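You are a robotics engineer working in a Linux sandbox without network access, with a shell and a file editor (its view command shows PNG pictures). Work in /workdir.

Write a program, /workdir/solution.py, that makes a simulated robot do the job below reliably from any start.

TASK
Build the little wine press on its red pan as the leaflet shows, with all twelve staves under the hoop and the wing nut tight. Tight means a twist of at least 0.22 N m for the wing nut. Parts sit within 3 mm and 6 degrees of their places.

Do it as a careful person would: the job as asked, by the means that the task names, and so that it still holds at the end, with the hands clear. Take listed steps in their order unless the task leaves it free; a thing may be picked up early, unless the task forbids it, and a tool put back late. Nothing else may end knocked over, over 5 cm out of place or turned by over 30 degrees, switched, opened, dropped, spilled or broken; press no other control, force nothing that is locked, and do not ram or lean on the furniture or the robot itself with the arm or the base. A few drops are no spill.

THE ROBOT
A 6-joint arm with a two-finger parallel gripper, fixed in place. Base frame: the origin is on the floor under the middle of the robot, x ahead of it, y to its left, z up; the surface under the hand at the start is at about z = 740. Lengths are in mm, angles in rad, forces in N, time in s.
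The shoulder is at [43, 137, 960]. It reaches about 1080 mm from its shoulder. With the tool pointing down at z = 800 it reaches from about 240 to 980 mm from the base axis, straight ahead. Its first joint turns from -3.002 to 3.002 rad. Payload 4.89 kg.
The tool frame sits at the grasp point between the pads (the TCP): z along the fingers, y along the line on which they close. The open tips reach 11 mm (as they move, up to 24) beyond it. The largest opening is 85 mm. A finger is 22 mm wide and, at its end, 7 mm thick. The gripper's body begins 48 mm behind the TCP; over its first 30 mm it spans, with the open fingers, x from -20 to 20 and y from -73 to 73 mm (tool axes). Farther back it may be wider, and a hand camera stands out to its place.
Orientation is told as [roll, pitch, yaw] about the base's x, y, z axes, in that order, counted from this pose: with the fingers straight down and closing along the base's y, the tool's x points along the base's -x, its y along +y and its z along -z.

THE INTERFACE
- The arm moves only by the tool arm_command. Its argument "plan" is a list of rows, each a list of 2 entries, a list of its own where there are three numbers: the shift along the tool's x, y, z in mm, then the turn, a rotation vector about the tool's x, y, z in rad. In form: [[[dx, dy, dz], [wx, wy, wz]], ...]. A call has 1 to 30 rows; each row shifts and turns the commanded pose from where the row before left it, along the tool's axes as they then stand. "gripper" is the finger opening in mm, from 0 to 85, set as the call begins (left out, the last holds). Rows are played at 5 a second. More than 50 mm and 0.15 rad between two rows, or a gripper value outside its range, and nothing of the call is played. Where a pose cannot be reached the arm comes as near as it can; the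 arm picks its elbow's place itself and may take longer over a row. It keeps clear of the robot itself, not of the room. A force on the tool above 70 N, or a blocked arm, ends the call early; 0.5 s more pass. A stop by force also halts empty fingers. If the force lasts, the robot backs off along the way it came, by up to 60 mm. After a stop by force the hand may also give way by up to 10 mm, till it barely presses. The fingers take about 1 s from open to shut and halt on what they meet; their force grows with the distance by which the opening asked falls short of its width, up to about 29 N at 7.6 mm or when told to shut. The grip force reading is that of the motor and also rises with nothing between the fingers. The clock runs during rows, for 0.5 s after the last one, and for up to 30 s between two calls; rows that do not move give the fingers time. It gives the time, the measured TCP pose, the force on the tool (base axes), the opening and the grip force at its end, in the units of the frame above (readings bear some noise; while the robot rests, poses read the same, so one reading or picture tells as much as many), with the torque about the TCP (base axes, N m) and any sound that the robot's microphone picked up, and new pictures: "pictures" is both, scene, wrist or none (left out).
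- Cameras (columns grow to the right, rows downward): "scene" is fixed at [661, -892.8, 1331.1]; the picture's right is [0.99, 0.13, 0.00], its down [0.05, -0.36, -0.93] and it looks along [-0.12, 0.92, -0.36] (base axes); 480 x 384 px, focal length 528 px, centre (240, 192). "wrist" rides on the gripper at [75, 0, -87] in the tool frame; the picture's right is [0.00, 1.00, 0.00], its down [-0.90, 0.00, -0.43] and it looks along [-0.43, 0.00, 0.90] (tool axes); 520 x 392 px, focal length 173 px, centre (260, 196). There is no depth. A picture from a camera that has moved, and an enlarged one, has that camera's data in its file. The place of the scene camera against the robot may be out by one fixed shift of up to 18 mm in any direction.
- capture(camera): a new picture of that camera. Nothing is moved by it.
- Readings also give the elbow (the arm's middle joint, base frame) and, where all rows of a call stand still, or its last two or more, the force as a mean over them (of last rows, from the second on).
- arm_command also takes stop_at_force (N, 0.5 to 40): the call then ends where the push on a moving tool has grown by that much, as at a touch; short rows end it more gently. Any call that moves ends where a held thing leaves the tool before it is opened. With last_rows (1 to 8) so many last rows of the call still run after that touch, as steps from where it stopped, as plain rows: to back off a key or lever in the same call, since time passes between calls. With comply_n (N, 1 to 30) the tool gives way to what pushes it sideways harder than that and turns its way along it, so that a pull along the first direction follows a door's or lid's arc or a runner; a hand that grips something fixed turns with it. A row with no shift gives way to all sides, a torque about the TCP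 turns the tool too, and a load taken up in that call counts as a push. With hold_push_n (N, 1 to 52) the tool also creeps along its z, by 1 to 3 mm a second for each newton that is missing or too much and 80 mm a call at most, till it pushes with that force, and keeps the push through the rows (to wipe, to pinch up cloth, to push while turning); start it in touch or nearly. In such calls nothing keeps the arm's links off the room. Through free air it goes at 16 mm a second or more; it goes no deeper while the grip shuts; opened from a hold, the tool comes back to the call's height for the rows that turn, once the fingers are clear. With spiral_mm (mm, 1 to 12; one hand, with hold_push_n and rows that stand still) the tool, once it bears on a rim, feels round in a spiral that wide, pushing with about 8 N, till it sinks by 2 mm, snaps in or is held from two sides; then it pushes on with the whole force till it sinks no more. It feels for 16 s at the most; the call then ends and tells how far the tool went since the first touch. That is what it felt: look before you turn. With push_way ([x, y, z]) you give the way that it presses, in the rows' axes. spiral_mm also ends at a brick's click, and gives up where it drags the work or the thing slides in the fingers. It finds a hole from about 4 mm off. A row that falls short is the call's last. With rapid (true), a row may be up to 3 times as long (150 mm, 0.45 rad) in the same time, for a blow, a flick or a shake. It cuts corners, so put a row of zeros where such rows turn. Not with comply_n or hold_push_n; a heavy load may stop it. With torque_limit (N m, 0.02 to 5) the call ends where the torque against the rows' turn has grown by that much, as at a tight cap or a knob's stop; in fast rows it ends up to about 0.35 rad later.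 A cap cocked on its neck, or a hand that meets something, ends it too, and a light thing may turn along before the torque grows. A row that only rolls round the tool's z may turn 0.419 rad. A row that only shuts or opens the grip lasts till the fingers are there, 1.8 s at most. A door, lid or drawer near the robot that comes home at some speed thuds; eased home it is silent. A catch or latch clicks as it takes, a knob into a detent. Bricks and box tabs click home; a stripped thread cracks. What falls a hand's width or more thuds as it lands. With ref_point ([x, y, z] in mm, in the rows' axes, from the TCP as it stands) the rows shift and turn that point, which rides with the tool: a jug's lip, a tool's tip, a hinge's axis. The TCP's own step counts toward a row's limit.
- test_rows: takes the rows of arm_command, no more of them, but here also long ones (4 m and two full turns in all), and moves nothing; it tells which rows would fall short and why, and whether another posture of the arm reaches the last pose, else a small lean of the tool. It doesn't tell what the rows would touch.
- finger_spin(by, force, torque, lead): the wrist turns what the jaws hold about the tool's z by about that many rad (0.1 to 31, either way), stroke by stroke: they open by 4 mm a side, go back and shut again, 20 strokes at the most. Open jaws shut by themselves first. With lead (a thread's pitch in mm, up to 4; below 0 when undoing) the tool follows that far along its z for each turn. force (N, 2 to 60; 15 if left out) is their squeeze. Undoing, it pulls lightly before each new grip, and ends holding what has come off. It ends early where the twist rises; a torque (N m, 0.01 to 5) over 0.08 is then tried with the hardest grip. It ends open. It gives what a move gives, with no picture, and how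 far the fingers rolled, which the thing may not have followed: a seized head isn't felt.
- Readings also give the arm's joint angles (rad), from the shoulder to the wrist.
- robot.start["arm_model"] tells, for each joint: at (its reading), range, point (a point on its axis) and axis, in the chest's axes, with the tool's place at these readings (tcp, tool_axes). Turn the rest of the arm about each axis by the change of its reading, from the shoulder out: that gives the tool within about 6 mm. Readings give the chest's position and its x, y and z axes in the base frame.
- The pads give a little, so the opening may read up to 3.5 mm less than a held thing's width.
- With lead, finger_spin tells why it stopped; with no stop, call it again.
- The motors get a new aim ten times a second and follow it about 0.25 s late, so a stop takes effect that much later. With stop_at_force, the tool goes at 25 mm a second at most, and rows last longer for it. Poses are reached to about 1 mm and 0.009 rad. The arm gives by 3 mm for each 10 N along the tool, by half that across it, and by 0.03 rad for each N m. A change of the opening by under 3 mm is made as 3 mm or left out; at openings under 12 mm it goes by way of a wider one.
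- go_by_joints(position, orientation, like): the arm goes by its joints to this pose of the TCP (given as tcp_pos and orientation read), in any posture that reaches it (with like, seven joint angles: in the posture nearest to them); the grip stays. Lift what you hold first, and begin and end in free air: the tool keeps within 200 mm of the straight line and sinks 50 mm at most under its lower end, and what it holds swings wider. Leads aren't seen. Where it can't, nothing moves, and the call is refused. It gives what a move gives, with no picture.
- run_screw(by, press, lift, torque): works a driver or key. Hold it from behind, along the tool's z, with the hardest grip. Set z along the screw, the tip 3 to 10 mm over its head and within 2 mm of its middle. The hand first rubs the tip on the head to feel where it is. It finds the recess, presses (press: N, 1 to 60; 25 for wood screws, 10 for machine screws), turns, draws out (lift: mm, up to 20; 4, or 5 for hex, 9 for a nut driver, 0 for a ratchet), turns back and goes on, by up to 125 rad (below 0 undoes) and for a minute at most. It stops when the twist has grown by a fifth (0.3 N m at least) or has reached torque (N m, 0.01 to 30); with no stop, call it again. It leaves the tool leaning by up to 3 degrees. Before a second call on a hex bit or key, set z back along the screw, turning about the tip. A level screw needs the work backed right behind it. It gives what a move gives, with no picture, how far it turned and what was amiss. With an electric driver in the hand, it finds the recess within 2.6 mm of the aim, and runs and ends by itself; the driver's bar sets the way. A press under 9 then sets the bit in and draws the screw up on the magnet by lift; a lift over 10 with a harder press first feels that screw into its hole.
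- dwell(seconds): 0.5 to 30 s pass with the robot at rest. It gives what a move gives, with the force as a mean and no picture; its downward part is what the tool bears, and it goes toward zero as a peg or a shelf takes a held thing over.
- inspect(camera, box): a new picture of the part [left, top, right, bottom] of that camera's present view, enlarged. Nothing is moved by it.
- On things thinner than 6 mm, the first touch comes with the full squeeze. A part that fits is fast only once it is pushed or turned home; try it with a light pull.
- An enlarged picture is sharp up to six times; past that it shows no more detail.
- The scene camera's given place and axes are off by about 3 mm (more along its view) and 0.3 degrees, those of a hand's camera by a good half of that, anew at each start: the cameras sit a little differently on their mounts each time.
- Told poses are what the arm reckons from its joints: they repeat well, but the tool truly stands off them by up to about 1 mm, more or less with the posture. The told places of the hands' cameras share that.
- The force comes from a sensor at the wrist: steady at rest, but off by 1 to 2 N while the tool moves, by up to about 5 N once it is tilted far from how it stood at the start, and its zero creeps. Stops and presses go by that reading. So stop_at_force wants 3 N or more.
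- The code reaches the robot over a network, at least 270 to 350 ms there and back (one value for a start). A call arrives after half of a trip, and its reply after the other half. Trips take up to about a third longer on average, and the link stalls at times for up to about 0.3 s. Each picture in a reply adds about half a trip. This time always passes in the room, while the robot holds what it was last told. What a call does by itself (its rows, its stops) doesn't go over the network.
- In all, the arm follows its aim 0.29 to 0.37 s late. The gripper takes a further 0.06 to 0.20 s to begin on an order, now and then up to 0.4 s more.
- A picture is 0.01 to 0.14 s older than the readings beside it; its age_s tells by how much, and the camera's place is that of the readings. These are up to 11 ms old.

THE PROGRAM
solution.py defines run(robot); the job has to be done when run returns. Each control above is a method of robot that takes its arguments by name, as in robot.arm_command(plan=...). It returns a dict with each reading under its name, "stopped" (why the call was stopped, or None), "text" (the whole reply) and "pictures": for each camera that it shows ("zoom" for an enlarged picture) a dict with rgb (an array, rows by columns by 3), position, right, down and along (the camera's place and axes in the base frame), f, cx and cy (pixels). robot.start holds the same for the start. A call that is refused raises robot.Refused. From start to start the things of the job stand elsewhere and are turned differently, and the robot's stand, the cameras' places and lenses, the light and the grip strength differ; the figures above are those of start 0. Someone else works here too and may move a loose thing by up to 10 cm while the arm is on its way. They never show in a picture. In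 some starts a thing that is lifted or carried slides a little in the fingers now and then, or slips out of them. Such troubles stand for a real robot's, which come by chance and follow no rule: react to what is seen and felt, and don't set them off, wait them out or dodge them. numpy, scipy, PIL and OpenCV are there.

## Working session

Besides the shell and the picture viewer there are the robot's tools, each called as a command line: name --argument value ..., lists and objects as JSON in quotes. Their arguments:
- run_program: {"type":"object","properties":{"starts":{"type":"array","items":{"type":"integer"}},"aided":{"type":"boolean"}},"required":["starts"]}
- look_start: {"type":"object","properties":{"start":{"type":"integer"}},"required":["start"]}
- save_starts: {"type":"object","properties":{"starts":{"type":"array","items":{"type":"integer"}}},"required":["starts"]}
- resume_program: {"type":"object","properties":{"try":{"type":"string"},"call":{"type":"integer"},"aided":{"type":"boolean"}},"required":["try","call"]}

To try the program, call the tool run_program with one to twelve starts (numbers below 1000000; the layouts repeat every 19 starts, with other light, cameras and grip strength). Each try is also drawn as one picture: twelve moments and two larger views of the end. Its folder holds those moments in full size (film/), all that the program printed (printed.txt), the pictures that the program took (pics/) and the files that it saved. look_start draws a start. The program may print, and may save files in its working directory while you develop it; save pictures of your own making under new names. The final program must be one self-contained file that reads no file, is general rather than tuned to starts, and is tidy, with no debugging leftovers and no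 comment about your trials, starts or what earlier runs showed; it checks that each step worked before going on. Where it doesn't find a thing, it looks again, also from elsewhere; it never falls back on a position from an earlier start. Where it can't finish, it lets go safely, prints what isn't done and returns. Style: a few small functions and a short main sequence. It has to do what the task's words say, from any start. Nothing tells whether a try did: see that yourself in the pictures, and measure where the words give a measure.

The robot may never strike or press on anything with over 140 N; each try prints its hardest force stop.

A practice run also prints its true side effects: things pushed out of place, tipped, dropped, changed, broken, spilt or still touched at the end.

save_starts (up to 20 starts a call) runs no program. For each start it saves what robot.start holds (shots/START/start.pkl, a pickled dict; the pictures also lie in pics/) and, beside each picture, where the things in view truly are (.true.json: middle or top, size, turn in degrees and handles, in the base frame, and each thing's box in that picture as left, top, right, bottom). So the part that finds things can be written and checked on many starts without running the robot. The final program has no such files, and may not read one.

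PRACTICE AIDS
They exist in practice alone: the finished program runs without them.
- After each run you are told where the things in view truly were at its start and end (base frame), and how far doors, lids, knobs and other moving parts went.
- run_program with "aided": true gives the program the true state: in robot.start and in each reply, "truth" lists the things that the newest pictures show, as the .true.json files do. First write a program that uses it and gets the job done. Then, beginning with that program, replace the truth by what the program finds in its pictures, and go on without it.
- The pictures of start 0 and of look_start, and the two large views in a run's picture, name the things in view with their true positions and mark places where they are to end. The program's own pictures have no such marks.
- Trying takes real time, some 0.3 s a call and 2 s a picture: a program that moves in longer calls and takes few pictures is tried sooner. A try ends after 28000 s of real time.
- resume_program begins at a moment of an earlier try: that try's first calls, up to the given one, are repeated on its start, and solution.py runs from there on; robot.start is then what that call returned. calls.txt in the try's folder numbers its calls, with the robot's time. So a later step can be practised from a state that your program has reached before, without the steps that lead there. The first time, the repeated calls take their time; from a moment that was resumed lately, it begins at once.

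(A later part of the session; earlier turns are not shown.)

```bash
cd /workdir; cat src/a_geo.py src/b_parts.py src/c_fit.py
```

```text
"""Builds the little wine press: half-moon boards, blocks, plate, staves, hoop, washer, wing nut.

Every part is found by matching a model of its edges to pictures of the hand's camera. A grasp is
chosen that is in reach and clear of the other things both where the part lies and where it goes;
a part that lies wrongly is first stood upright. Lengths are in mm, poses are 4 x 4 matrices.
"""
import contextlib
import functools
import itertools

import cv2
import numpy as np
from scipy import ndimage
from scipy.spatial.transform import Rotation

UP = np.array([0.0, 0.0, 1.0])


def note(*items):  #D
    print(*items, file=open("log.txt", "a"))  #D
class Stuck(Exception):
    """The job cannot go on."""


class Mishap(Exception):
    """A part is not where it was thought to be, so the step begins anew."""


# ---------------------------------------------------------------- poses

def pose(shift=(0, 0, 0), turn=(0, 0, 0)):
    """A pose from a shift and a rotation vector."""
    T = np.eye(4)
    T[:3, :3] = cv2.Rodrigues(np.array(turn, float))[0]
    T[:3, 3] = shift
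    return T


def flat(x, y, z, yaw=0.0):
    return pose((x, y, z), (0, 0, yaw))


def inv(T):
    return np.linalg.inv(T)


def apply(T, points):
    return np.asarray(points, float) @ T[:3, :3].T + T[:3, 3]


def moved(T, shift=(0, 0, 0), turn=(0, 0, 0)):
    """T shifted, and turned about its own origin, along the base's axes."""
    out = pose(T[:3, 3] + shift, turn)
    out[:3, :3] = out[:3, :3] @ T[:3, :3]
    return out


def turn_of(T):
    return Rotation.from_matrix(T[:3, :3]).as_rotvec()


def yaw_of(T):
    return np.arctan2(T[1, 0], T[0, 0])


def norm(v):
    return np.linalg.norm(v, axis=-1)


def unit(v):
    return v / np.maximum(norm(v), 1e-9)[..., None]


def angle(a, b):
    return np.arccos(np.clip(unit(a) @ unit(b), -1, 1))


def turn_onto(a, b):
    """The shortest turn that brings the direction a onto b."""
    return unit(np.cross(a, b) + (1e-6, 0, 0)) * angle(a, b)


# ---------------------------------------------------------------- shapes

def circle(radius, corners=36, phase=0.0):
    a = phase + np.arange(corners) * 2 * np.pi / corners
    return radius * np.c_[np.cos(a), np.sin(a)]


def sphere(count):
    """Directions spread evenly all round, from the top down."""
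    z = 1 - (2 * np.arange(count) + 1) / count
    return np.c_[np.sqrt(1 - z ** 2)[:, None] * np.c_[np.cos(2.4 * np.arange(count)), np.sin(2.4 * np.arange(count))], z]


def rect(x0, x1, y0, y1):
    return np.array([[x0, y0], [x1, y0], [x1, y1], [x0, y1]], float)


def at_height(outline, z):
    return np.c_[outline, np.full(len(outline), float(z))]


class Solid:
    """A convex prism over an outline; it may taper upward, have a round bore, and have chamfered edges."""

    def __init__(self, outline, z0, z1, taper=1.0, bore=0.0, chamfer=0.0):
        self.low, self.high = at_height(outline, z0), at_height(outline * taper, z1)
        self.bore, self.chamfer = bore, chamfer
        sides = unit(np.cross(np.roll(self.low, -1, 0) - self.low, self.high - self.low))
        self.normals = np.vstack([sides, UP, -UP])
        self.offsets = np.r_[np.sum(sides * self.low, 1), z1, -z0]

    def edges(self):
        """Each edge as its two ends and the normals of the faces that meet in it."""
        n = len(self.low)
        for i in range(n):
            j, side = (i + 1) % n, self.normals[i]
            yield self.low[i], self.low[j], side, -UP
            yield self.high[i], self.high[j], side, UP
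            yield self.low[j], self.high[j], side, self.normals[j]
        if self.bore:
            yield from loop_edges(at_height(circle(self.bore, 24), self.high[0, 2]), UP)
            yield from loop_edges(at_height(circle(self.bore, 24), self.low[0, 2]), -UP)

    def holds(self, points):
        inside = np.all(points @ self.normals.T < self.offsets, -1)
        return inside & (norm(points[..., :2]) >= self.bore)

    def hides(self, points, eye):
        """Which points the solid hides from the eye."""
        way = eye - points
        room, rate = self.offsets - 0.4 - points @ self.normals.T, way @ self.normals.T
        t = room / np.where(np.abs(rate) < 1e-9, 1e-9, rate)
        enter, leave = np.where(rate < 0, t, 0).max(1), np.where(rate >= 0, t, 1).min(1)
        hidden = np.maximum(enter, 0) < np.minimum(leave, 1)
        if self.bore:
            widest = np.maximum(*(norm((points + way * s[:, None])[:, :2]) for s in (enter, leave)))
            hidden &= widest > self.bore + 0.4
        return hidden


def box(x0, x1, y0, y1, z0, z1, chamfer=0.0):
    return Solid(rect(x0, x1, y0, y1), z0, z1, chamfer=chamfer)


def loop_edges(corners, normal):
    for a, b in zip(corners, np.roll(corners, -1, 0)):
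        yield a, b, normal, normal


class Shape:
    """Solids and lines drawn on level faces, with points spread along all their edges."""

    def __init__(self, solids, lines=(), step=2.5):
        self.solids = solids
        edges = [(*e, s.chamfer) for s in solids for e in s.edges()] + [(*e, 0) for c in lines for e in loop_edges(c, UP)]
        samples = []
        for a, b, first, second, chamfer in edges:
            length = norm(b - a) - 2 * chamfer
            count = max(1, int(round(length / step)))
            for t in chamfer + length * (np.arange(count) + 0.5) / count:
                samples.append([a + unit(b - a) * t, unit(b - a), first, second, [chamfer] * 3])
        samples = np.array(samples)
        points, first, second = samples[:, 0], samples[:, 2], samples[:, 3]
        bend = np.sum(first * second, 1)
        filled = sum(self.holds(points + 0.2 * (i * first + j * second)) for i in (-1, 1) for j in (-1, 1))
        keep = (bend > 0.9) | (filled % 2 == 1)
        self.points, self.tangents, self.first, self.second, self.chamfer = samples[keep].transpose(1, 0, 2)
        self.sharp = ((bend < 0.9) | (bend > 0.99999))[keep]
        self.low, self.high = self.points.min(0), self.points.max(0)
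        self.middle, self.radius = (self.low + self.high) / 2, norm(self.high - self.low) / 2

    def holds(self, points):
        return np.any([s.holds(points) for s in self.solids], 0)

    def hides(self, points, eye):
        return np.any([s.hides(points, eye) for s in self.solids], 0)

    def outline(self, eye):
        """Indices of the edge points that show from the eye."""
        first, second = (np.sum(n * (eye - self.points), 1) > 0 for n in (self.first, self.second))
        shown = np.flatnonzero(np.where(self.sharp, first | second, first != second))
        return shown[~self.hides(self.points[shown], eye)]

    def seen_from(self, eye, shown):
        """Where these edge points appear, given the chamfers, and how surely."""
        points, first, second, chamfer = (a[shown] for a in (self.points, self.first, self.second, self.chamfer))
        facing = [np.sum(n * unit(eye - points), 1)[:, None] for n in (first, second)]
        crease = np.minimum(*facing) > 0
        front, back = np.where(facing[0] > facing[1], first, second), np.where(facing[0] > facing[1], second, first)
        inward = np.where(crease, (first + second) / 2, np.where(sum(facing) > 0, front, back))
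        return points - chamfer * inward, 1 / (1 + chamfer[:, :1] * crease)


def spread_round(middle, radius):
    return middle + radius * np.vstack([np.eye(3), -np.eye(3)])


# ---------------------------------------------------------------- the kit

FLOOR, POCKET_TOP, SPINDLE_TOP, POCKET_RADIUS = 35.0, 50.0, 141.0, 60.0
BOARD_THICKNESS = 10.0


def pan_shape():
    walls = [at_height(circle(r / np.cos(np.pi / 12), 12, np.pi / 12), POCKET_TOP) for r in (50.7, 69.75)]
    pocket = at_height(rect(POCKET_RADIUS - 6.6, POCKET_RADIUS + 6.6, -12.6, 12.6), POCKET_TOP)
    pockets = [apply(flat(0, 0, 0, k * np.pi / 6), pocket) for k in range(12)]
    spindle = [Solid(circle(6, 24), FLOOR, SPINDLE_TOP - 1), Solid(circle(6, 24), SPINDLE_TOP - 1, SPINDLE_TOP, 5 / 6)]
    return Shape(spindle, walls + pockets + [at_height(circle(95.5, 72), POCKET_TOP - 0.5)])


def moon_shape():
    start = np.arcsin(8 / 49)
    a = np.linspace(start, np.pi - start, 21)
    ear = np.array([[8.1, 3], [48.9, 3], [49 * np.cos(start), 8], [8.1, 8]])
    return Shape([Solid(49 * np.c_[np.cos(a), np.sin(a)], 0, 14), Solid(ear, 0, 14), Solid((ear * [-1, 1])[::-1], 0, 14),
                  box(-35.8, 35.8, 16.3, 32, 14, 27.8), box(-16.7, 16.7, 16.3, 32, 27.8, 31.8)])


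PAN = pan_shape()
PAN_BODY = Shape([Solid(circle(97), 24, FLOOR), Solid(circle(97), FLOOR, POCKET_TOP, bore=90), box(-6, 6, -128, -95, 24, 40),
                  Solid(circle(71), FLOOR, POCKET_TOP, bore=51), Solid(circle(6), FLOOR, SPINDLE_TOP)], step=9)
RIB_AND_SPOUT = Shape([box(-4.5, 4.5, -125, -98, 30, 36)], [at_height(rect(s, s + 38, -1.5, 1.5), FLOOR + 7) for s in (-47, 9)])
BOARD = Shape([box(-158, 158, -134, 134, 0, BOARD_THICKNESS)], step=4)
SOCKET = Shape([box(-11, 11, -17, 17, -42.5, -26.5)], [at_height(rect(-7, 7, -13, 13), -26.5)])
RACK_PLACES = [(x, y) for x in (-4, 61, 126) for y in (-97.5, -32.5, 32.5, 97.5)]
RACK = Shape([solid for x, y in RACK_PLACES for solid in (box(x - 6, x + 6, y - 12, y + 12, 26, 95, 1.5),
                                                          box(x - 11, x + 11, y - 17, y + 17, 10, 26))], step=6)


def fingertip(gap):
    """How far the tips reach beyond the TCP at this opening."""
    return np.sqrt(57.5 ** 2 - (gap / 2 - 5.5) ** 2) - 33.3


class Grip:
    """The tool's pose in a part's frame, the width that it closes on, and how little it is liked."""

    def __init__(self, tool, width, cost):
        self.tool, self.width, self.cost = tool, width, cost


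def grips(points, up, across, width, bite, leans, cost=0.0):
    """Grips from the side `up` that close along `across`, lean about that line, and reach `bite` mm below a point."""
    found, up = [], unit(np.array(up, float))
    for (rank, point), side, lean in itertools.product(enumerate(points), (1, -1), np.radians(leans)):
        y = side * unit(np.array(across, float))
        T = pose(point - up * (bite - 11 * abs(np.sin(lean))))
        T[:3, :3] = np.c_[np.cross(y, -up), y, -up]
        found.append(Grip(T @ pose(turn=(0, lean, 0)) @ pose((0, 0, -fingertip(width))), width, cost + 0.1 * rank + abs(lean)))
    return found


class Kind:
    """A sort of part.

    `tint` tests its colour, given as red, green and blue over the table's; `twins` are the turns that leave it
    alike; `rests` are the ways it can lie other than upright, as a tip about x after a turn about z, in degrees.
    """

    def __init__(self, name, shape, tint, twins, grips, rests):
        self.name, self.shape, self.tint, self.twins = name, shape, tint, twins
        self.grips = sorted(grips, key=lambda grip: grip.cost)
        self.rests = [pose(turn=(tip, 0, 0)) @ flat(0, 0, 0, turn) for tip, turn in np.radians([(0, 0), *rests])]

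    def lying(self, grounds, rest):
        """All the poses in which the part can lie in this way on these grounds, with its middle over the origin."""
        alike = sum((rest @ twin @ inv(rest))[2, 2] > 0.99 for twin in self.twins)
        size = norm(apply(rest, self.shape.points - self.shape.middle)[:, :2]).max()
        yaws = np.arange(0, 2 * np.pi / alike, 6 / size) if alike < 12 else [0]
        return [T for ground in grounds for T in resting(self.shape, rest, ground, yaws)]

    def tumbled(self):
        """Turns of the part about its middle, spread evenly all round; of like ones only one."""
        step, ups = min(0.4, 13 / norm(self.shape.points - self.shape.middle).max()), []
        twins = np.array(self.twins)[:, :3, :3]
        for up in [rest[2, :3] for rest in self.rests] + list(sphere(1500)):
            if not ups or np.max(twins @ up @ np.transpose(ups)) < np.cos(0.9 * step):
                ups.append(up)
        return both(spins(int(2 * np.pi / step)), [pose(turn=turn_onto(up, UP)) @ pose(-self.shape.middle) for up in ups])


def spins(count):
    return [flat(0, 0, 0, 2 * np.pi * k / count) for k in range(count)]


def both(first, second):
    return [a @ b for a in first for b in second]


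X, Y, Z = np.eye(3)
OVER = [np.eye(4), pose(turn=(np.pi, 0, 0))]
LEANS = (0, 5, -5, 10, -10, 16, -16, 23, -23, 30, -30)
STEEP = (*LEANS, 37, -37, 45, -45, 54, -54)
ALONG_STAVE = [(0, 0, z) for z in (25, 31, 19, 12, 6, 0, 28, 22, 16, 9, 3, 34, 37, 41, 45)]

MOON = Kind("half-moon board", moon_shape(), lambda r, g, b: g < 1.15, spins(1),
            grips([(0, 25.5, 22)], Z, X, 72, 5, STEEP) + grips([(x, 24.2, 22) for x in (-24, 24)], Z, Y, 16, 5, LEANS, 0.5),
            [(90, 0), (145, 0), (210, 0)])
BLOCK = Kind("pale block", Shape([box(-9, 9, -33, 33, -9, 9, 1)]), lambda r, g, b: g > 1.03,
             both(OVER, [pose(turn=(0, k * np.pi / 2, 0)) for k in range(4)]),
             grips([(0, 0, 0)], Z, Y, 66, 5, STEEP) + grips([(0, y, 0) for y in (0, 12, 24)], Z, X, 18, 3, STEEP, 0.5),
             [(90, 0)])
PLATE = Kind("red plate", Shape([Solid(circle(37.8, 48), 0, 7, bore=6.7), Solid(circle(15), 7, 21, bore=6.7)]),
             lambda r, g, b: r > 1.1 * g, spins(24), grips([(0, 0, 14)], Z, Y, 30, 5, LEANS)
             + [grip for grip in grips([(4, 0, 14)], Z, Y, 30, 5, STEEP) if grip.tool[0, 2] > 0.55], [(150, 0)])
STAVE = Kind("oak stave", Shape([box(-6, 6, -12, 12, -42.5, 42.5, 1.5)]), lambda r, g, b: g < 1.12 * r and b < 1.35 * r,
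             both(OVER, spins(2)), grips([(0, 0, 34)], Z, X, 12, 12, LEANS) + grips([(0, 0, 34)], Z, Y, 24, 7, LEANS, 0.3)
             + grips(ALONG_STAVE, X, Y, 24, 3.5, STEEP, 1) + grips(ALONG_STAVE, Y, X, 12, 7, STEEP, 1),
             [(90, 90), (90, 0)])
HOOP = Kind("hoop", Shape([Solid(circle(74.9, 72), 0, 14, 72 / 74.9, bore=69), Solid(circle(72, 72), 14, 17, 71.4 / 72, bore=53)]),
            lambda r, g, b: r < 0.95 * min(b, 1), spins(24), grips([(0, 62.2, 10)], Z, Y, 23, 7, LEANS), [(180, 0)])
WASHER = Kind("brass washer", Shape([Solid(circle(16), -4.5, 4.5, bore=6.7)], step=1.5), lambda r, g, b: True,
              both(OVER, spins(24)), grips([(0, 0, 0)], Z, Y, 32, 2.5, LEANS), [(90, 0)])
NUT = Kind("wing nut", Shape([Solid(circle(13), 0, 26, bore=6.5), box(11.2, 28.8, -4.9, 4.9, 11.2, 32.8, 1.8),
                              box(-28.8, -11.2, -4.9, 4.9, 11.2, 32.8, 1.8)], step=1.5), lambda r, g, b: r < 0.95 * min(b, 1),
           spins(2), grips([(0, 0, 22)], Z, X, 58, 8, LEANS)
           + [grip for s in (0.29, -0.29, 0.15, -0.15, 0) for bite in (11, 9)
              for grip in grips([(0, 0, 20)], Y + s * X, X - s * Y, 58, bite, STEEP, 3.2 - 0.2 * bite)]
           + grips([(x, 0, 22) for x in (28, -28)], Y, Z, 22, 7, LEANS[:7], 0.5) + grips([(0, 0, -1)], Y, X, 26, 6, [0], 1),
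           [(90, 16), (90, -16), (90, 0), (180, 0)])
HUB_GRIP = grips([(0, 0, 17)], Z, Y, 26, 8, [0])[0]
KIT = {HOOP: 1, MOON: 2, PLATE: 1, NUT: 1, WASHER: 1, BLOCK: 2, STAVE: 12}


# ---------------------------------------------------------------- fitting models to pictures

class View:
    """A picture of the hand's camera, with the pose of the camera and the things that block its sight."""

    def __init__(self, picture, mount, hand=None):
        self.told = np.eye(4)
        axes = np.array([picture[k] for k in ("right", "down", "along")], float).T
        self.told[:3, :3] = Rotation.from_matrix(axes).as_matrix()
        self.told[:3, 3] = picture["position"]
        self.camera = self.told @ mount
        self.f, self.centre = picture["f"], np.array([picture["cx"], picture["cy"]]) - 0.5
        self.image = cv2.GaussianBlur(np.float32(picture["rgb"]), (0, 0), 0.8)
        self.blockers = [hand] if hand else []
        self.open = np.ones(self.image.shape[:2], np.float32)
        for solid in hand[0].solids if hand else []:
            corners = self.project(apply(hand[1], np.vstack([solid.low, solid.high])))[0]
            cv2.fillConvexPoly(self.open, cv2.convexHull(np.int32(np.clip(corners, -2e4, 2e4))), 0)

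    def project(self, points):
        """Pixels and depths of points."""
        local = (points - self.camera[:3, 3]) @ self.camera[:3, :3]
        depth = np.maximum(local[..., 2], 1.0)
        return self.centre + self.f * local[..., :2] / depth[..., None], depth

    def covers(self, pixels, border=2):
        return np.all((pixels > border) & (pixels < np.array(self.image.shape[1::-1]) - 1 - border), -1)

    def colours(self, pixels, image=None):
        x, y = np.float32(pixels[..., 0]), np.float32(pixels[..., 1])
        return cv2.remap(self.image if image is None else image, x, y, cv2.INTER_LINEAR, borderMode=cv2.BORDER_REPLICATE)

    def shows(self, points, blockers=()):
        """Which points lie in the picture with nothing known in front of them."""
        seen, eye = self.covers(self.project(points)[0], 4), self.camera[:3, 3]
        for shape, T in [*self.blockers, *blockers]:
            way, to_middle = unit(points - eye), apply(T, shape.middle) - eye
            near = np.flatnonzero(seen & (norm(np.cross(way, to_middle)) < shape.radius + 2))
            if len(near):
                back = inv(T)
                seen[near] = ~shape.hides(apply(back, points[near]), apply(back, eye))
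        return seen


def visible_edges(shape, T, view, blockers):
    shown = shape.outline(apply(inv(T), view.camera[:3, 3]))
    return shown[view.shows(apply(T, shape.points[shown]), blockers)]


def edge_peaks(points, tangents, view, reach):
    """Looks across each model edge for picture edges: the way across, and their offsets (mm) and strengths."""
    pixels, depth = view.project(points)
    along = unit(view.project(points + tangents)[0] - pixels)
    across, scale = along[:, ::-1] * [1, -1], (view.f / depth)[:, None]
    stride, spacing = np.maximum(0.5, reach * scale / 14), np.maximum(1.2, 0.5 * scale)
    steps = np.arange(-16, 17) * stride
    line = pixels[:, None] + steps[..., None] * across[:, None]
    strips = [view.colours(line + (k * spacing * along)[:, None]) for k in (-2, -1, 0, 1, 2)]
    profile = np.mean(strips, 0)
    slope = norm(profile[:, 2:] - profile[:, :-2]) / (2 * stride)
    skew = norm(np.mean(strips[:2], 0) - np.mean(strips[3:], 0))[:, 1:-1] / (3 * spacing)
    contrast = (np.maximum(slope - skew, 0) / (norm(profile[:, 1:-1]) + 60))[:, 1:-1]
    strength = contrast ** 2 / (contrast ** 2 + 0.008 ** 2) * np.clip(1 + 0.1 * np.log(contrast / 0.06 + 1e-3), 0, 1)
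    strength *= (slope[:, 1:-1] >= slope[:, 2:]) & (slope[:, 1:-1] >= slope[:, :-2])
    best = np.argsort(-strength, 1)[:, :4]
    a, b, c = (np.take_along_axis(slope, best + k, 1) for k in range(3))
    offsets = (best - 14 + np.clip((a - c) / np.minimum(2 * (a - 2 * b + c), -1e-6), -0.5, 0.5)) * stride
    return across, offsets / scale, np.take_along_axis(strength, best, 1)


def edge_rows(shape, T, view, blockers, reach, frame):
    """How each edge moves with a small move of the frame or the camera, what lies near it, a pixel's size, its weight."""
    shown = visible_edges(shape, T, view, blockers)
    if len(shown) < 5:
        return None
    points, sure = shape.seen_from(apply(inv(T), view.camera[:3, 3]), shown)
    points, tangents = apply(T, points), shape.tangents[shown] @ T[:3, :3].T
    across, offsets, strengths = edge_peaks(points, tangents, view, reach)
    local = apply(inv(view.camera), points)
    push = np.c_[across, -np.sum(across * local[:, :2], 1) / local[:, 2]]
    framed = push @ view.camera[:3, :3].T @ frame[:3, :3]
    rows = np.c_[framed, np.cross(apply(inv(frame), points), framed), -push, -np.cross(local, push)]
    lengths = norm(np.cross(tangents, unit(points - view.camera[:3, 3])))
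    return rows * sure, offsets * sure, strengths, local[:, 2:] / view.f, lengths * sure[:, 0]


def best_step(rows, offsets, strengths, pixel, lengths, spread, drift, steps, width):
    """Refines the trial steps by weighted least squares. Gives the best, and the share of the edges that it matches."""
    prior, products = np.diag(1 / spread ** 2), (rows[:, :, None] * rows[:, None]).reshape(len(rows), -1)
    for slack in np.geomspace(width, 0.4, 7):
        miss = offsets - (steps @ rows.T)[..., None]
        belief = strengths * np.exp(-0.5 * (miss / np.maximum(slack, 0.6 * pixel)) ** 2)
        weight = lengths[:, None] * belief / (belief.sum(-1, keepdims=True) + 0.3)
        pull = np.sum(weight * miss, -1) @ rows - (drift + steps) @ prior
        steps = steps + np.linalg.solve((weight.sum(-1) @ products).reshape(-1, *prior.shape) + prior, pull[..., None])[..., 0]
    matched = belief.max(-1) @ lengths
    best = np.argmax(matched - np.sum(((drift + steps) / spread) ** 2, 1))
    return steps[best], matched[best] / (lengths.sum() + 3)


FREE = (30, 30, 30, 0.7, 0.7, 0.7)
UPRIGHT = (30, 30, 3, 1e-4, 1e-4, 0.7)
SETTLED = (5, 5, 5, 0.25, 0.25, 0.3)
RACKED = (3, 3, 0.5, 0.02, 0.02, 0.025)
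LEVEL = (30, 30, 0.05, 1e-4, 1e-4, 0.7)
ON_GROUND = (5, 5, 0.3, 1e-4, 1e-4, 0.3)
ONE_VIEW = (5, 5, 1, 0.03, 0.03, 0.3)
NEARLY = (1.5, 1.5, 0.5, 1e-4, 1e-4, 0.01)
FIXED = (1e-5,) * 6
SEAT = (2, 2, 3, 0.004, 0.004, 0.004)


def fit(shape, T, views, blockers=(), spread=FREE, reach=5.0, trials=24, frame=None):
    """Moves the shape onto the edges in the pictures. Gives its pose and the share of its edges that match.

    `spread` tells how far it may shift and turn, along the axes of `frame` or else about its middle; six more
    values let the camera's seat on the hand move too.
    """
    frame = pose(apply(T, shape.middle)) if frame is None else frame
    spread, drift, share = np.array(spread, float), np.zeros(len(spread)), 0.0
    levers = norm(np.cross(apply(inv(frame) @ T, shape.points)[:, None], np.eye(3))).max(0)
    scatter = np.minimum(spread, 0.4 * reach / np.resize(np.r_[1, 1, 1, levers], len(spread)))
    steps = np.random.default_rng(0).normal(size=(trials, len(spread))) * scatter * (np.arange(trials) > 0)[:, None]
    for reach in (reach, min(reach, 2.5), min(reach, 1.5)):
        found = [edges for edges in (edge_rows(shape, T, view, blockers, reach, frame) for view in views) if edges]
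        if not found:
            return T, 0.0
        rows, *peaks = (np.concatenate(part) for part in zip(*found))
        step, share = best_step(rows[:, :len(spread)], *peaks, spread, drift, steps, max(0.4, reach / 4))
        T, drift, steps = frame @ pose(step[:3], step[3:6]) @ inv(frame) @ T, drift + step, steps[:1]
        frame = frame @ pose(step[:3])
        for view in views if len(step) > 6 else ():
            view.camera = view.camera @ pose(step[6:9], step[9:])
    return T, share


def share_of(shape, T, views, blockers=()):
    """The share of the shape's edges that the pictures show at this pose."""
    return fit(shape, T, views, blockers, FIXED, 1.5, 1)[1]


def colour_of(shape, T, views, blockers=()):
    """The median colour of the shape's faces, just inside their edges."""
    found = [np.zeros((0, 3))]
    for view in views:
        shown = visible_edges(shape, T, view, blockers)
        points, first, second = (a[shown[shape.sharp[shown]]] for a in (shape.points, shape.first, shape.second))
        way = unit(apply(inv(T), view.camera[:3, 3]) - points)
        inner = np.vstack([(points - 3 * b)[(np.sum(a * way, 1) > 0.4) & (np.sum(a * b, 1) < 0.9)]
                           for a, b in ((first, second), (second, first))])
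        if len(inner):
            found.append(view.colours(view.project(apply(T, inner))[0][None])[0])
    return np.median(np.vstack(found), 0) if len(found) > 1 else np.zeros(3)
```

```bash
cd /workdir; cat src/d_find.py src/e_arm.py src/f_pan.py
```

```text
# ---------------------------------------------------------------- searching for things

def gradients(image):
    """How strongly the colour changes at each pixel: the cosine and sine of twice the direction times that, and itself."""
    gx, gy = (cv2.Sobel(np.log(image + 25), cv2.CV_32F, *way, scale=1 / 8) for way in ((1, 0), (0, 1)))
    return [cv2.GaussianBlur(np.sum(a, 2), (0, 0), 0.7) for a in (gx * gx - gy * gy, 2 * gx * gy, gx * gx + gy * gy)]


class EdgeMap:
    """The edges that several pictures agree on, in level layers over a patch of the table."""

    def __init__(self, views, low, high, cell):
        self.views, self.low, self.cell, self.layers = views, np.array(low, float), cell, {}
        x, y = (np.arange(a, b, cell) for a, b in zip(low, high))
        self.grid = np.stack(np.meshgrid(x, y), -1)
        self.pitch = 2 * cell

    def layer(self, level):
        """Edge directions at one height, as complex numbers of twice the angle and of size 0 to 1."""
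        if level not in self.layers:
            points = np.dstack([self.grid, np.full(self.grid.shape[:2], level * self.pitch)])
            total, count = 0.0, 0.0
            for view in self.views:
                pixels = view.project(points)[0]
                seen = view.covers(pixels) & (view.colours(pixels, view.open) > 0.5)
                cos, sin, power = gradients(view.colours(pixels))
                strongest = cv2.dilate(power, np.ones((3, 3)))
                total = total + seen * (cos + 1j * sin) / (0.5 * power + 0.5 * strongest + 0.015 ** 2)
                count = count + seen
            self.layers[level] = np.complex64(total / np.maximum(count, 1.3))
        return self.layers[level]

    def score(self, points, tangents):
        """For each cell, how well these edges match with the origin over it."""
        margin = int(np.abs(points[:, :2]).max() / self.cell) + 2
        rows, columns = self.grid.shape[:2]
        total = np.zeros((rows + 2 * margin, columns + 2 * margin), np.complex64)
        phases = np.complex64(-np.exp(-2j * np.arctan2(tangents[:, 1], tangents[:, 0])))
        for (x, y), z, phase in zip(margin - np.int32(np.round(points[:, :2] / self.cell)), points[:, 2], phases):
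            total[y:y + rows, x:x + columns] += self.layer(int(round(z / self.pitch))) * phase
        return total.real[margin:-margin, margin:-margin] / (len(points) + 3)

    def search(self, shape, poses, count):
        """The best places for a shape that takes one of these turns and heights, as (score, pose)."""
        best, which = np.full(self.grid.shape[:2], -1.0), np.zeros(self.grid.shape[:2], int)
        for k, T in enumerate(poses):
            score = self.score(*top_edges(shape, T))
            which[score > best] = k
            best = np.maximum(best, score)
        peaks = np.argwhere(best == ndimage.maximum_filter(best, int(14 / self.cell) | 1))
        peaks = sorted(map(tuple, peaks), key=lambda cell: -best[cell])[:count]
        return [(best[cell], moved(poses[which[cell]], (*self.grid[cell], 0))) for cell in peaks]


def top_edges(shape, T, most=70, steepest=0.6):
    """Points and directions of the edges that show from straight above."""
    up = T[2, :3]
    shown = shape.outline(shape.middle + 1e4 * up)
    facing = np.maximum(shape.first[shown] @ up, shape.second[shown] @ up) > 0.3
    shown = shown[(facing | ~shape.sharp[shown]) & (np.abs(shape.tangents[shown] @ up) < steepest)]
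    shown = shown[np.unique(np.linspace(0, len(shown) - 1, most).astype(int))]
    return apply(T, shape.points[shown]), shape.tangents[shown] @ T[:3, :3].T


def resting(shape, rest, ground, yaws):
    """Poses with the shape's middle over the origin, lying in this way on the ground."""
    middle = apply(rest, shape.middle)
    lying = moved(rest, (-middle[0], -middle[1], ground - apply(rest, shape.points)[:, 2].min()))
    return [flat(0, 0, 0, yaw) @ lying for yaw in yaws]


class EdgeCloud:
    """The edges over the known things that pictures from all round agree on, for finding a part that lies anyhow."""
    CELL, COUNT, LEVELS, MARGIN, WAYS = 4.5, 90, 38, 18, 8

    def __init__(self, views, middle, relief):
        self.low = middle - self.CELL * np.array([self.COUNT / 2, self.COUNT / 2, 0])
        fine = self.low[:2] + self.CELL / 3 * (np.indices((3 * self.COUNT,) * 2).T - 1)
        ground = relief.heights(fine.reshape(-1, 2), 0).reshape(fine.shape[:2])
        heights = self.low[2] + self.CELL / 2 * (np.arange(2 * self.LEVELS) - 0.5)
        field = self.agreed(views, fine, heights) * (heights[:, None, None] > cv2.dilate(ground, np.ones((5, 5))) + 3)
        self.ground, self.support = np.pad(ground[1::3, 1::3], self.MARGIN, "edge"), []
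        for way in np.arange(self.WAYS) * np.pi / self.WAYS:
            support = (field * np.complex64(-np.exp(-2j * way))).real.reshape(self.LEVELS, 2, self.COUNT, 3, self.COUNT, 3).max((1, 3, 5))
            support = np.maximum(support, 0.7 * ndimage.maximum_filter(support, 3))
            self.support.append(np.pad(np.int16(100 * (support - ndimage.uniform_filter(support, 9))), self.MARGIN))

    @staticmethod
    def agreed(views, grid, heights):
        """Edge directions in level layers. An edge of a picture counts only where the others agree with it most."""
        size, corners = grid.shape[1::-1], np.int32(rect(0, len(grid) - 1, 0, len(grid) - 1))
        warps = [[cv2.getPerspectiveTransform(np.float32(corners), np.float32(view.project(at_height(grid[corners[:, 1], corners[:, 0]], z))[0]))
                  for z in heights] for view in views]

        def level(image, warp, border=cv2.BORDER_CONSTANT):
            return cv2.warpPerspective(image, warp, size, flags=cv2.INTER_LINEAR | cv2.WARP_INVERSE_MAP, borderMode=border)

        field, count = np.zeros((len(heights), *size), np.complex64), np.zeros((len(heights), *size), np.float32)
        for view, layers in zip(views, warps):
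            for k, warp in enumerate(layers):
                cos, sin, power = gradients(level(view.image, warp, cv2.BORDER_REPLICATE))
                seen = cv2.erode(level(view.open, warp), np.ones((3, 3))) > 0.9
                field[k] += seen * (cos + 1j * sin) / (0.3 * power + 0.7 * cv2.dilate(power, np.ones((3, 3))) + 0.04 ** 2)
                count[k] += seen
        field /= np.maximum(count, 0.75 * len(views))
        strength, wins = np.abs(field), 0.0
        for view, layers in zip(views, warps):
            best = np.max([cv2.warpPerspective(layer, warp, view.open.shape[::-1]) for layer, warp in zip(strength, layers)], 0)
            wins = wins + np.minimum(1, strength / (np.array([level(best, warp) for warp in layers]) + 1e-3)) ** 4
        return field * wins / len(views)

    def search(self, shape, turns, count):
        """The best places for a shape that takes one of these turns about its middle and rests on something, as (score, pose)."""
        size, levels = (self.LEVELS, self.COUNT, self.COUNT), np.float32(self.low[2] + self.CELL * np.arange(self.LEVELS))[:, None, None]
        best, which = np.zeros(size, np.float32), np.zeros(size, int)
        for k, T in enumerate(turns):
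            points, tangents = top_edges(shape, T, 44, 0.8)
            ways = np.int32(np.round(np.arctan2(tangents[:, 1], tangents[:, 0]) * self.WAYS / np.pi)) % self.WAYS
            total = np.zeros(size, np.int16)
            for (x, y, z), way in zip(self.MARGIN + np.int32(np.round(points / self.CELL)), ways):
                total += self.support[way][z:z + size[0], y:y + size[1], x:x + size[2]]
            body = apply(T, shape.points[::len(shape.points) // 50 + 1])
            cells = self.MARGIN + np.int32(np.round(body[:, :2] / self.CELL))
            touch = np.max([self.ground[y:y + size[1], x:x + size[2]] - z for (x, y), z in zip(cells, np.float32(body[:, 2]))], 0)
            lowest = levels + body[:, 2].min() - levels[0]
            rests = (levels < touch + 8) & ((levels > touch - 18) | (lowest < 6)) & (lowest > -6)
            score = total * np.float32(0.01 / (len(points) + 8)) * rests
            which[score > best] = k
            best = np.maximum(best, score)
        peaks = sorted(map(tuple, np.argwhere((best > 0) & (best == ndimage.maximum_filter(best, 3)))), key=lambda cell: -best[cell])
        return [(best[cell], moved(turns[which[cell]], self.low + self.CELL * np.array(cell[::-1]))) for cell in peaks[:count]]


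# ---------------------------------------------------------------- the arm

DOWN = np.diag([-1.0, 1.0, -1.0, 1.0])
CAMERA = np.array([75.0, 0.0, -87.0])
OPEN = 85.0
MAST, MAST_ROOM = np.array([-103.0, -162.0]), 113.0
SCATTER = np.diag(np.repeat([0.4, 0.003], 3) ** 2)


def hand_boxes(gap):
    """The hand as boxes (x0, x1, y0, y1, z0, z1) in the tool frame; the last three lie behind the camera's sight."""
    tip, y = fingertip(gap), gap / 2
    finger = [(-11, 11, y, y + 7.5, tip - 38, tip), (-8, 8, y, y + 13, tip - 38, tip - 8),
              (-14, 14, y + 1, y + 22, tip - 50, tip - 36), (-20, 20, y + 1, y + 32, -70, tip - 44)]
    mirrored = [(x0, x1, -y1, -y0, z0, z1) for x0, x1, y0, y1, z0, z1 in finger]
    return np.array(finger + mirrored + [(-20, 20, -73, 73, -80, -48), (-64, 38, -75, 75, -125, -78),
                                         (-43, 43, -43, 43, -240, -100), (38, 100, -16, 16, -130, -79)], float)


@functools.lru_cache(None)
def hand_shape(gap):
    return Shape([box(*b) for b in hand_boxes(gap)[:-3]], step=50)


class Reach:
    """Where the arm's joints stand for a pose of the tool, with the elbow up."""

    def __init__(self, start):
        model = start["arm_model"]
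        points, side = np.array(model["point"]) + start["chest position"], np.array(model["axis"][1])
        self.shoulder = points[0]
        self.upper, self.fore = (norm(np.cross(points[b] - points[a], side)) for a, b in ((1, 3), (3, 4)))
        self.offset = (points[5] - points[0]) @ side
        self.wrist = abs((points[6] - points[5]) @ np.array(model["axis"][5]))
        self.tool = (np.array(model["tcp"]) + start["chest position"] - points[5]) @ np.array(model["tool_axes"][2])

    def wrist_axes(self, position, way):
        """The wrist's middle, the direction of the elbow's axis, and that of the wrist's second axis."""
        middle = position - self.tool * way
        x, y = (middle - self.shoulder)[:2]
        heading = np.arctan2(y, x) - np.arcsin(min(1.0, self.offset / np.hypot(x, y)))
        side = np.array([-np.sin(heading), np.cos(heading), 0])
        return middle, side, unit(np.cross(way, side))

    def bends(self, position, way):
        """The two ends of the forearm, the direction of the elbow's axis, and how far the arm is stretched."""
        middle, side, axis = self.wrist_axes(position, way)
        span = middle - self.wrist * axis - self.offset * side - self.shoulder
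        along = (self.upper ** 2 - self.fore ** 2 + span @ span) / (2 * norm(span))
        elbow = unit(span) * along + np.cross(unit(span), side) * np.sqrt(max(0.0, self.upper ** 2 - along ** 2))
        return self.shoulder + elbow, self.shoulder + span, side, norm(span)

    def lack(self, position, way):
        """By how much the arm would be overstretched, or too near to the mast on its stand."""
        elbow, end, side, stretch = self.bends(position, way)
        limbs = np.vstack([np.linspace(elbow, end, 12), np.linspace(elbow, elbow + self.offset * side, 5)])
        return max(stretch + 10 - self.upper - self.fore, MAST_ROOM - norm(limbs[:, :2] - MAST).min())

    def roll(self, T):
        axis = self.wrist_axes(T[:3, 3], T[:3, 2])[2]
        return np.arctan2(axis @ T[:3, 1], -axis @ T[:3, 0])

    def allows(self, T):
        _, _, side, stretch = self.bends(T[:3, 3], T[:3, 2])
        return stretch > 230 and abs(self.roll(T)) < 2.95 and abs(side @ T[:3, 2]) < 0.93 and self.lack(T[:3, 3], T[:3, 2]) < 0

    def leaning(self, position, way):
        """The tool's direction, leaned as far as it takes to reach the position."""
        for _ in range(80):
            lack = self.lack(position, way)
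            if lack < 0:
                break
            slope = np.array([self.lack(position, unit(way + 0.003 * axis)) - lack for axis in np.eye(3)])
            way = unit(way - 0.01 * unit(slope))
        return way

    def tool_pose(self, position, way, roll):
        way = self.leaning(position, unit(way))
        x = -self.wrist_axes(position, way)[2]
        T = pose(position)
        T[:3, :3] = np.c_[x, np.cross(way, x), way]
        return T @ flat(0, 0, 0, roll)

    def links(self, T):
        """Middles of balls of 65 mm radius that hold the wrist and the forearm."""
        middle, side, axis = self.wrist_axes(T[:3, 3], T[:3, 2])
        elbow, end = self.bends(T[:3, 3], T[:3, 2])[:2]
        bend = middle - self.wrist * axis
        return np.vstack([middle, (middle + bend) / 2, bend, (bend + end) / 2, np.linspace(end, elbow, 6)])

    def between(self, A, B, step=35.0):
        """Poses on the straight way from A to B, the last one included, starting and ending softly."""
        rolls = self.roll(A), self.roll(B)
        size = max(norm(B[:3, 3] - A[:3, 3]) / step, (abs(rolls[1] - rolls[0]) + angle(A[:3, 2], B[:3, 2])) / 0.12)
        weights = np.ones(int(np.ceil(size)) + 1)
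        weights[[0, -1]] = 0.5
        shares = np.cumsum(weights) / weights.sum()
        return [self.tool_pose(*((1 - s) * a + s * b for a, b in ((A[:3, 3], B[:3, 3]), (A[:3, 2], B[:3, 2]), rolls)))
                for s in shares]


class Arm:
    """Sends poses as rows, and keeps track of where the tool is and where it is told to be."""

    def __init__(self, robot):
        self.robot, self.reach, self.mount = robot, Reach(robot.start), np.eye(4)
        self.read(robot.start)
        self.aim, self.doubt = self.at, SCATTER
        picture = robot.start["pictures"]["wrist"]
        self.camera = inv(self.at) @ View(picture, self.mount).told
        self.f, self.size = picture["f"], np.array(picture["rgb"].shape[1::-1])

    def read(self, reply):
        self.reply, self.gap, self.stopped = reply, reply["finger_gap"], reply["stopped"]
        self.at = pose(reply["tcp_pos"], Rotation.from_euler("xyz", reply["orientation"]).as_rotvec()) @ DOWN

    def send(self, poses, **options):
        steps = [inv(a) @ b for a, b in zip([self.aim] + poses, poses)]
        try:
            self.read(self.robot.arm_command(plan=[[s[:3, 3].tolist(), turn_of(s).tolist()] for s in steps], **options))
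        except self.robot.Refused as refusal:
            raise Mishap(f"a move was refused ({refusal})") from refusal
        self.track(poses[-1])
        if self.stopped and "left the tool" in self.stopped:
            raise Mishap("the part slipped out of the fingers")

    def track(self, aim):
        """Rows are steps from a commanded pose that is never told, so a Kalman filter follows it by the readings."""
        back, miss = inv(aim) @ self.aim, inv(aim) @ self.at
        miss = np.r_[miss[:3, 3], turn_of(miss)]
        if self.stopped or norm(miss[:3]) > 4 or norm(miss[3:]) > 0.03:
            self.aim, self.doubt = self.at, SCATTER
            return
        carry = np.kron(np.eye(2), back[:3, :3])
        carry[:3, 3:] = np.cross(back[:3, 3], back[:3, :3].T).T
        doubt = carry @ self.doubt @ carry.T + 0.03 * SCATTER
        gain = doubt @ inv(doubt + SCATTER)
        self.aim, self.doubt = aim @ pose(*np.split(gain @ miss, 2)), doubt - gain @ doubt

    def follow(self, poses, **options):
        """Goes through the poses; false where the move was stopped or fell short."""
        fine, last = [], self.aim
        for T in poses:
            shift, turn = T[:3, 3] - last[:3, 3], turn_of(T @ inv(last))
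            count = int(max(norm(shift) / 44, norm(turn) / 0.135)) + 1
            fine += [moved(last, shift * k / count, turn * k / count) for k in range(1, count + 1)]
            last = T
        last = self.aim
        for rows in np.array_split(fine, (len(fine) + 28) // 29):
            self.send([last] * (last is not self.aim) + list(rows), **options)
            last = rows[-1]
            if self.stopped or norm((self.at - last)[:3, 3]) > 15:
                return False
        return True

    def line(self, T, step=20.0, **options):
        count = int(norm(T[:3, 3] - self.aim[:3, 3]) / step) + 1
        shift, turn = T[:3, 3] - self.aim[:3, 3], turn_of(T @ inv(self.aim))
        return self.follow([moved(self.aim, shift * k / count, turn * k / count) for k in range(1, count + 1)], **options)

    def jaws(self, gap):
        self.send([self.aim] * 3, gripper=float(np.clip(gap, 0, OPEN)))

    def view(self, picture):
        return View(picture, self.mount, (hand_shape(round(self.gap)), self.at))

    def look(self, points=None, window=None):
        """A picture enlarged round these points, or to this window of the camera's whole view."""
        if window is None:
            local = apply(inv(self.at @ self.camera), points)
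            pixels = self.size / 2 + self.f * local[:, :2] / np.maximum(local[:, 2:], 20)
            middle = np.clip((pixels.min(0) + pixels.max(0)) / 2, 0, self.size)
            half = self.size / 2 * np.clip(np.max((np.ptp(pixels, axis=0) + 6) / self.size), 1 / 6, 1)
            middle = np.clip(middle, half, self.size - half)
            window = [*(middle - half), *(middle + half)]
        return self.view(self.robot.inspect(camera="wrist", box=[int(round(v)) for v in window])["pictures"]["zoom"])


# ---------------------------------------------------------------- the pan, and the camera's seat

TABLE, HIGH = 740.0, 360.0
AHEAD = (110, 0, 410, 226)
PAN_VIEWS = ([(roll, lean, -20, 0, -175) for roll, lean in ((2.4, 0), (1.2, 0.35), (0, 0.4), (-1.2, -0.3), (-2.4, 0))]
             + [(0, 0, -60, y, -300) for y in (-230, 230)])


def around(arm, radius, azimuth, roll=0.0):
    """A pose high over the table, given round the arm's first joint and short of the mast."""
    azimuth = np.clip(azimuth, -1.7, 2.0)
    x, y = arm.reach.shoulder[:2] + radius * np.array([np.cos(azimuth), np.sin(azimuth)])
    return arm.reach.tool_pose(np.array([x, y, TABLE + HIGH]), -UP, roll)


def azimuth_of(arm, T):
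    x, y = (T[:3, 3] - arm.reach.shoulder)[:2]
    return np.arctan2(y, x)


def spot_pan(arm):
    """The pan's pose, but for its twelve like turns, if it shows from where the hand is."""
    whole, below = arm.look(window=(0, 0, *arm.size)), arm.at[:2, 3]
    poses = [flat(0, 0, TABLE, yaw) for yaw in np.radians(range(0, 30, 6))]
    found = [fit(PAN, T, [whole], spread=LEVEL, reach=12)
             for _, T in EdgeMap([whole], below - 550, below + 550, 3).search(PAN, poses, 8)]
    for T, _ in sorted(found, key=lambda item: -item[1])[:2]:
        T, share = fit(PAN, T, [arm.look(apply(T, PAN.points))], spread=UPRIGHT, reach=10, trials=80)
        note("pan?", T[:3, 3].round(), round(share, 2))  #D
        if share > 0.5:
            return T
    return None


def find_pan(arm):
    """The pan's pose: the origin under the spindle on the table, x along the rib, the spout toward -y."""
    first = azimuth_of(arm, arm.at)
    for offset in (0, 0.6, -0.6, 1.2, -1.2, 1.8, -1.8):
        if offset:
            arm.follow(arm.reach.between(arm.aim, around(arm, 600, first + offset)))
        pan = spot_pan(arm)
        if pan is None:
            continue
        arm.follow(arm.reach.between(arm.aim, around(arm, norm((pan[:3, 3] - arm.reach.shoulder)[:2]), azimuth_of(arm, pan))))
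        views, top = [], apply(pan, (0, 0, POCKET_TOP))
        for roll, lean, *place in PAN_VIEWS:
            way = arm.reach.tool_pose(top, -UP, roll) @ pose(turn=(0, lean, 0))
            arm.follow(arm.reach.between(arm.aim, way @ pose(place)))
            views.append(arm.look(apply(pan, at_height(circle(128), POCKET_TOP))))
        pan, share = fit(PAN, pan, views, spread=UPRIGHT + SEAT, reach=8, trials=60)
        turns = [pan @ turn for turn in spins(12)]
        scores = [share_of(RIB_AND_SPOUT, T, views, [(PAN, T)]) for T in turns]
        note("pan", pan[:3, 3].round(2), round(share, 2), np.sort(scores)[-3:].round(2))  #D
        if share > 0.55:
            arm.mount = inv(views[0].told) @ views[0].camera
            return turns[np.argmax(scores)]
    raise Stuck("the pan was not found")
```

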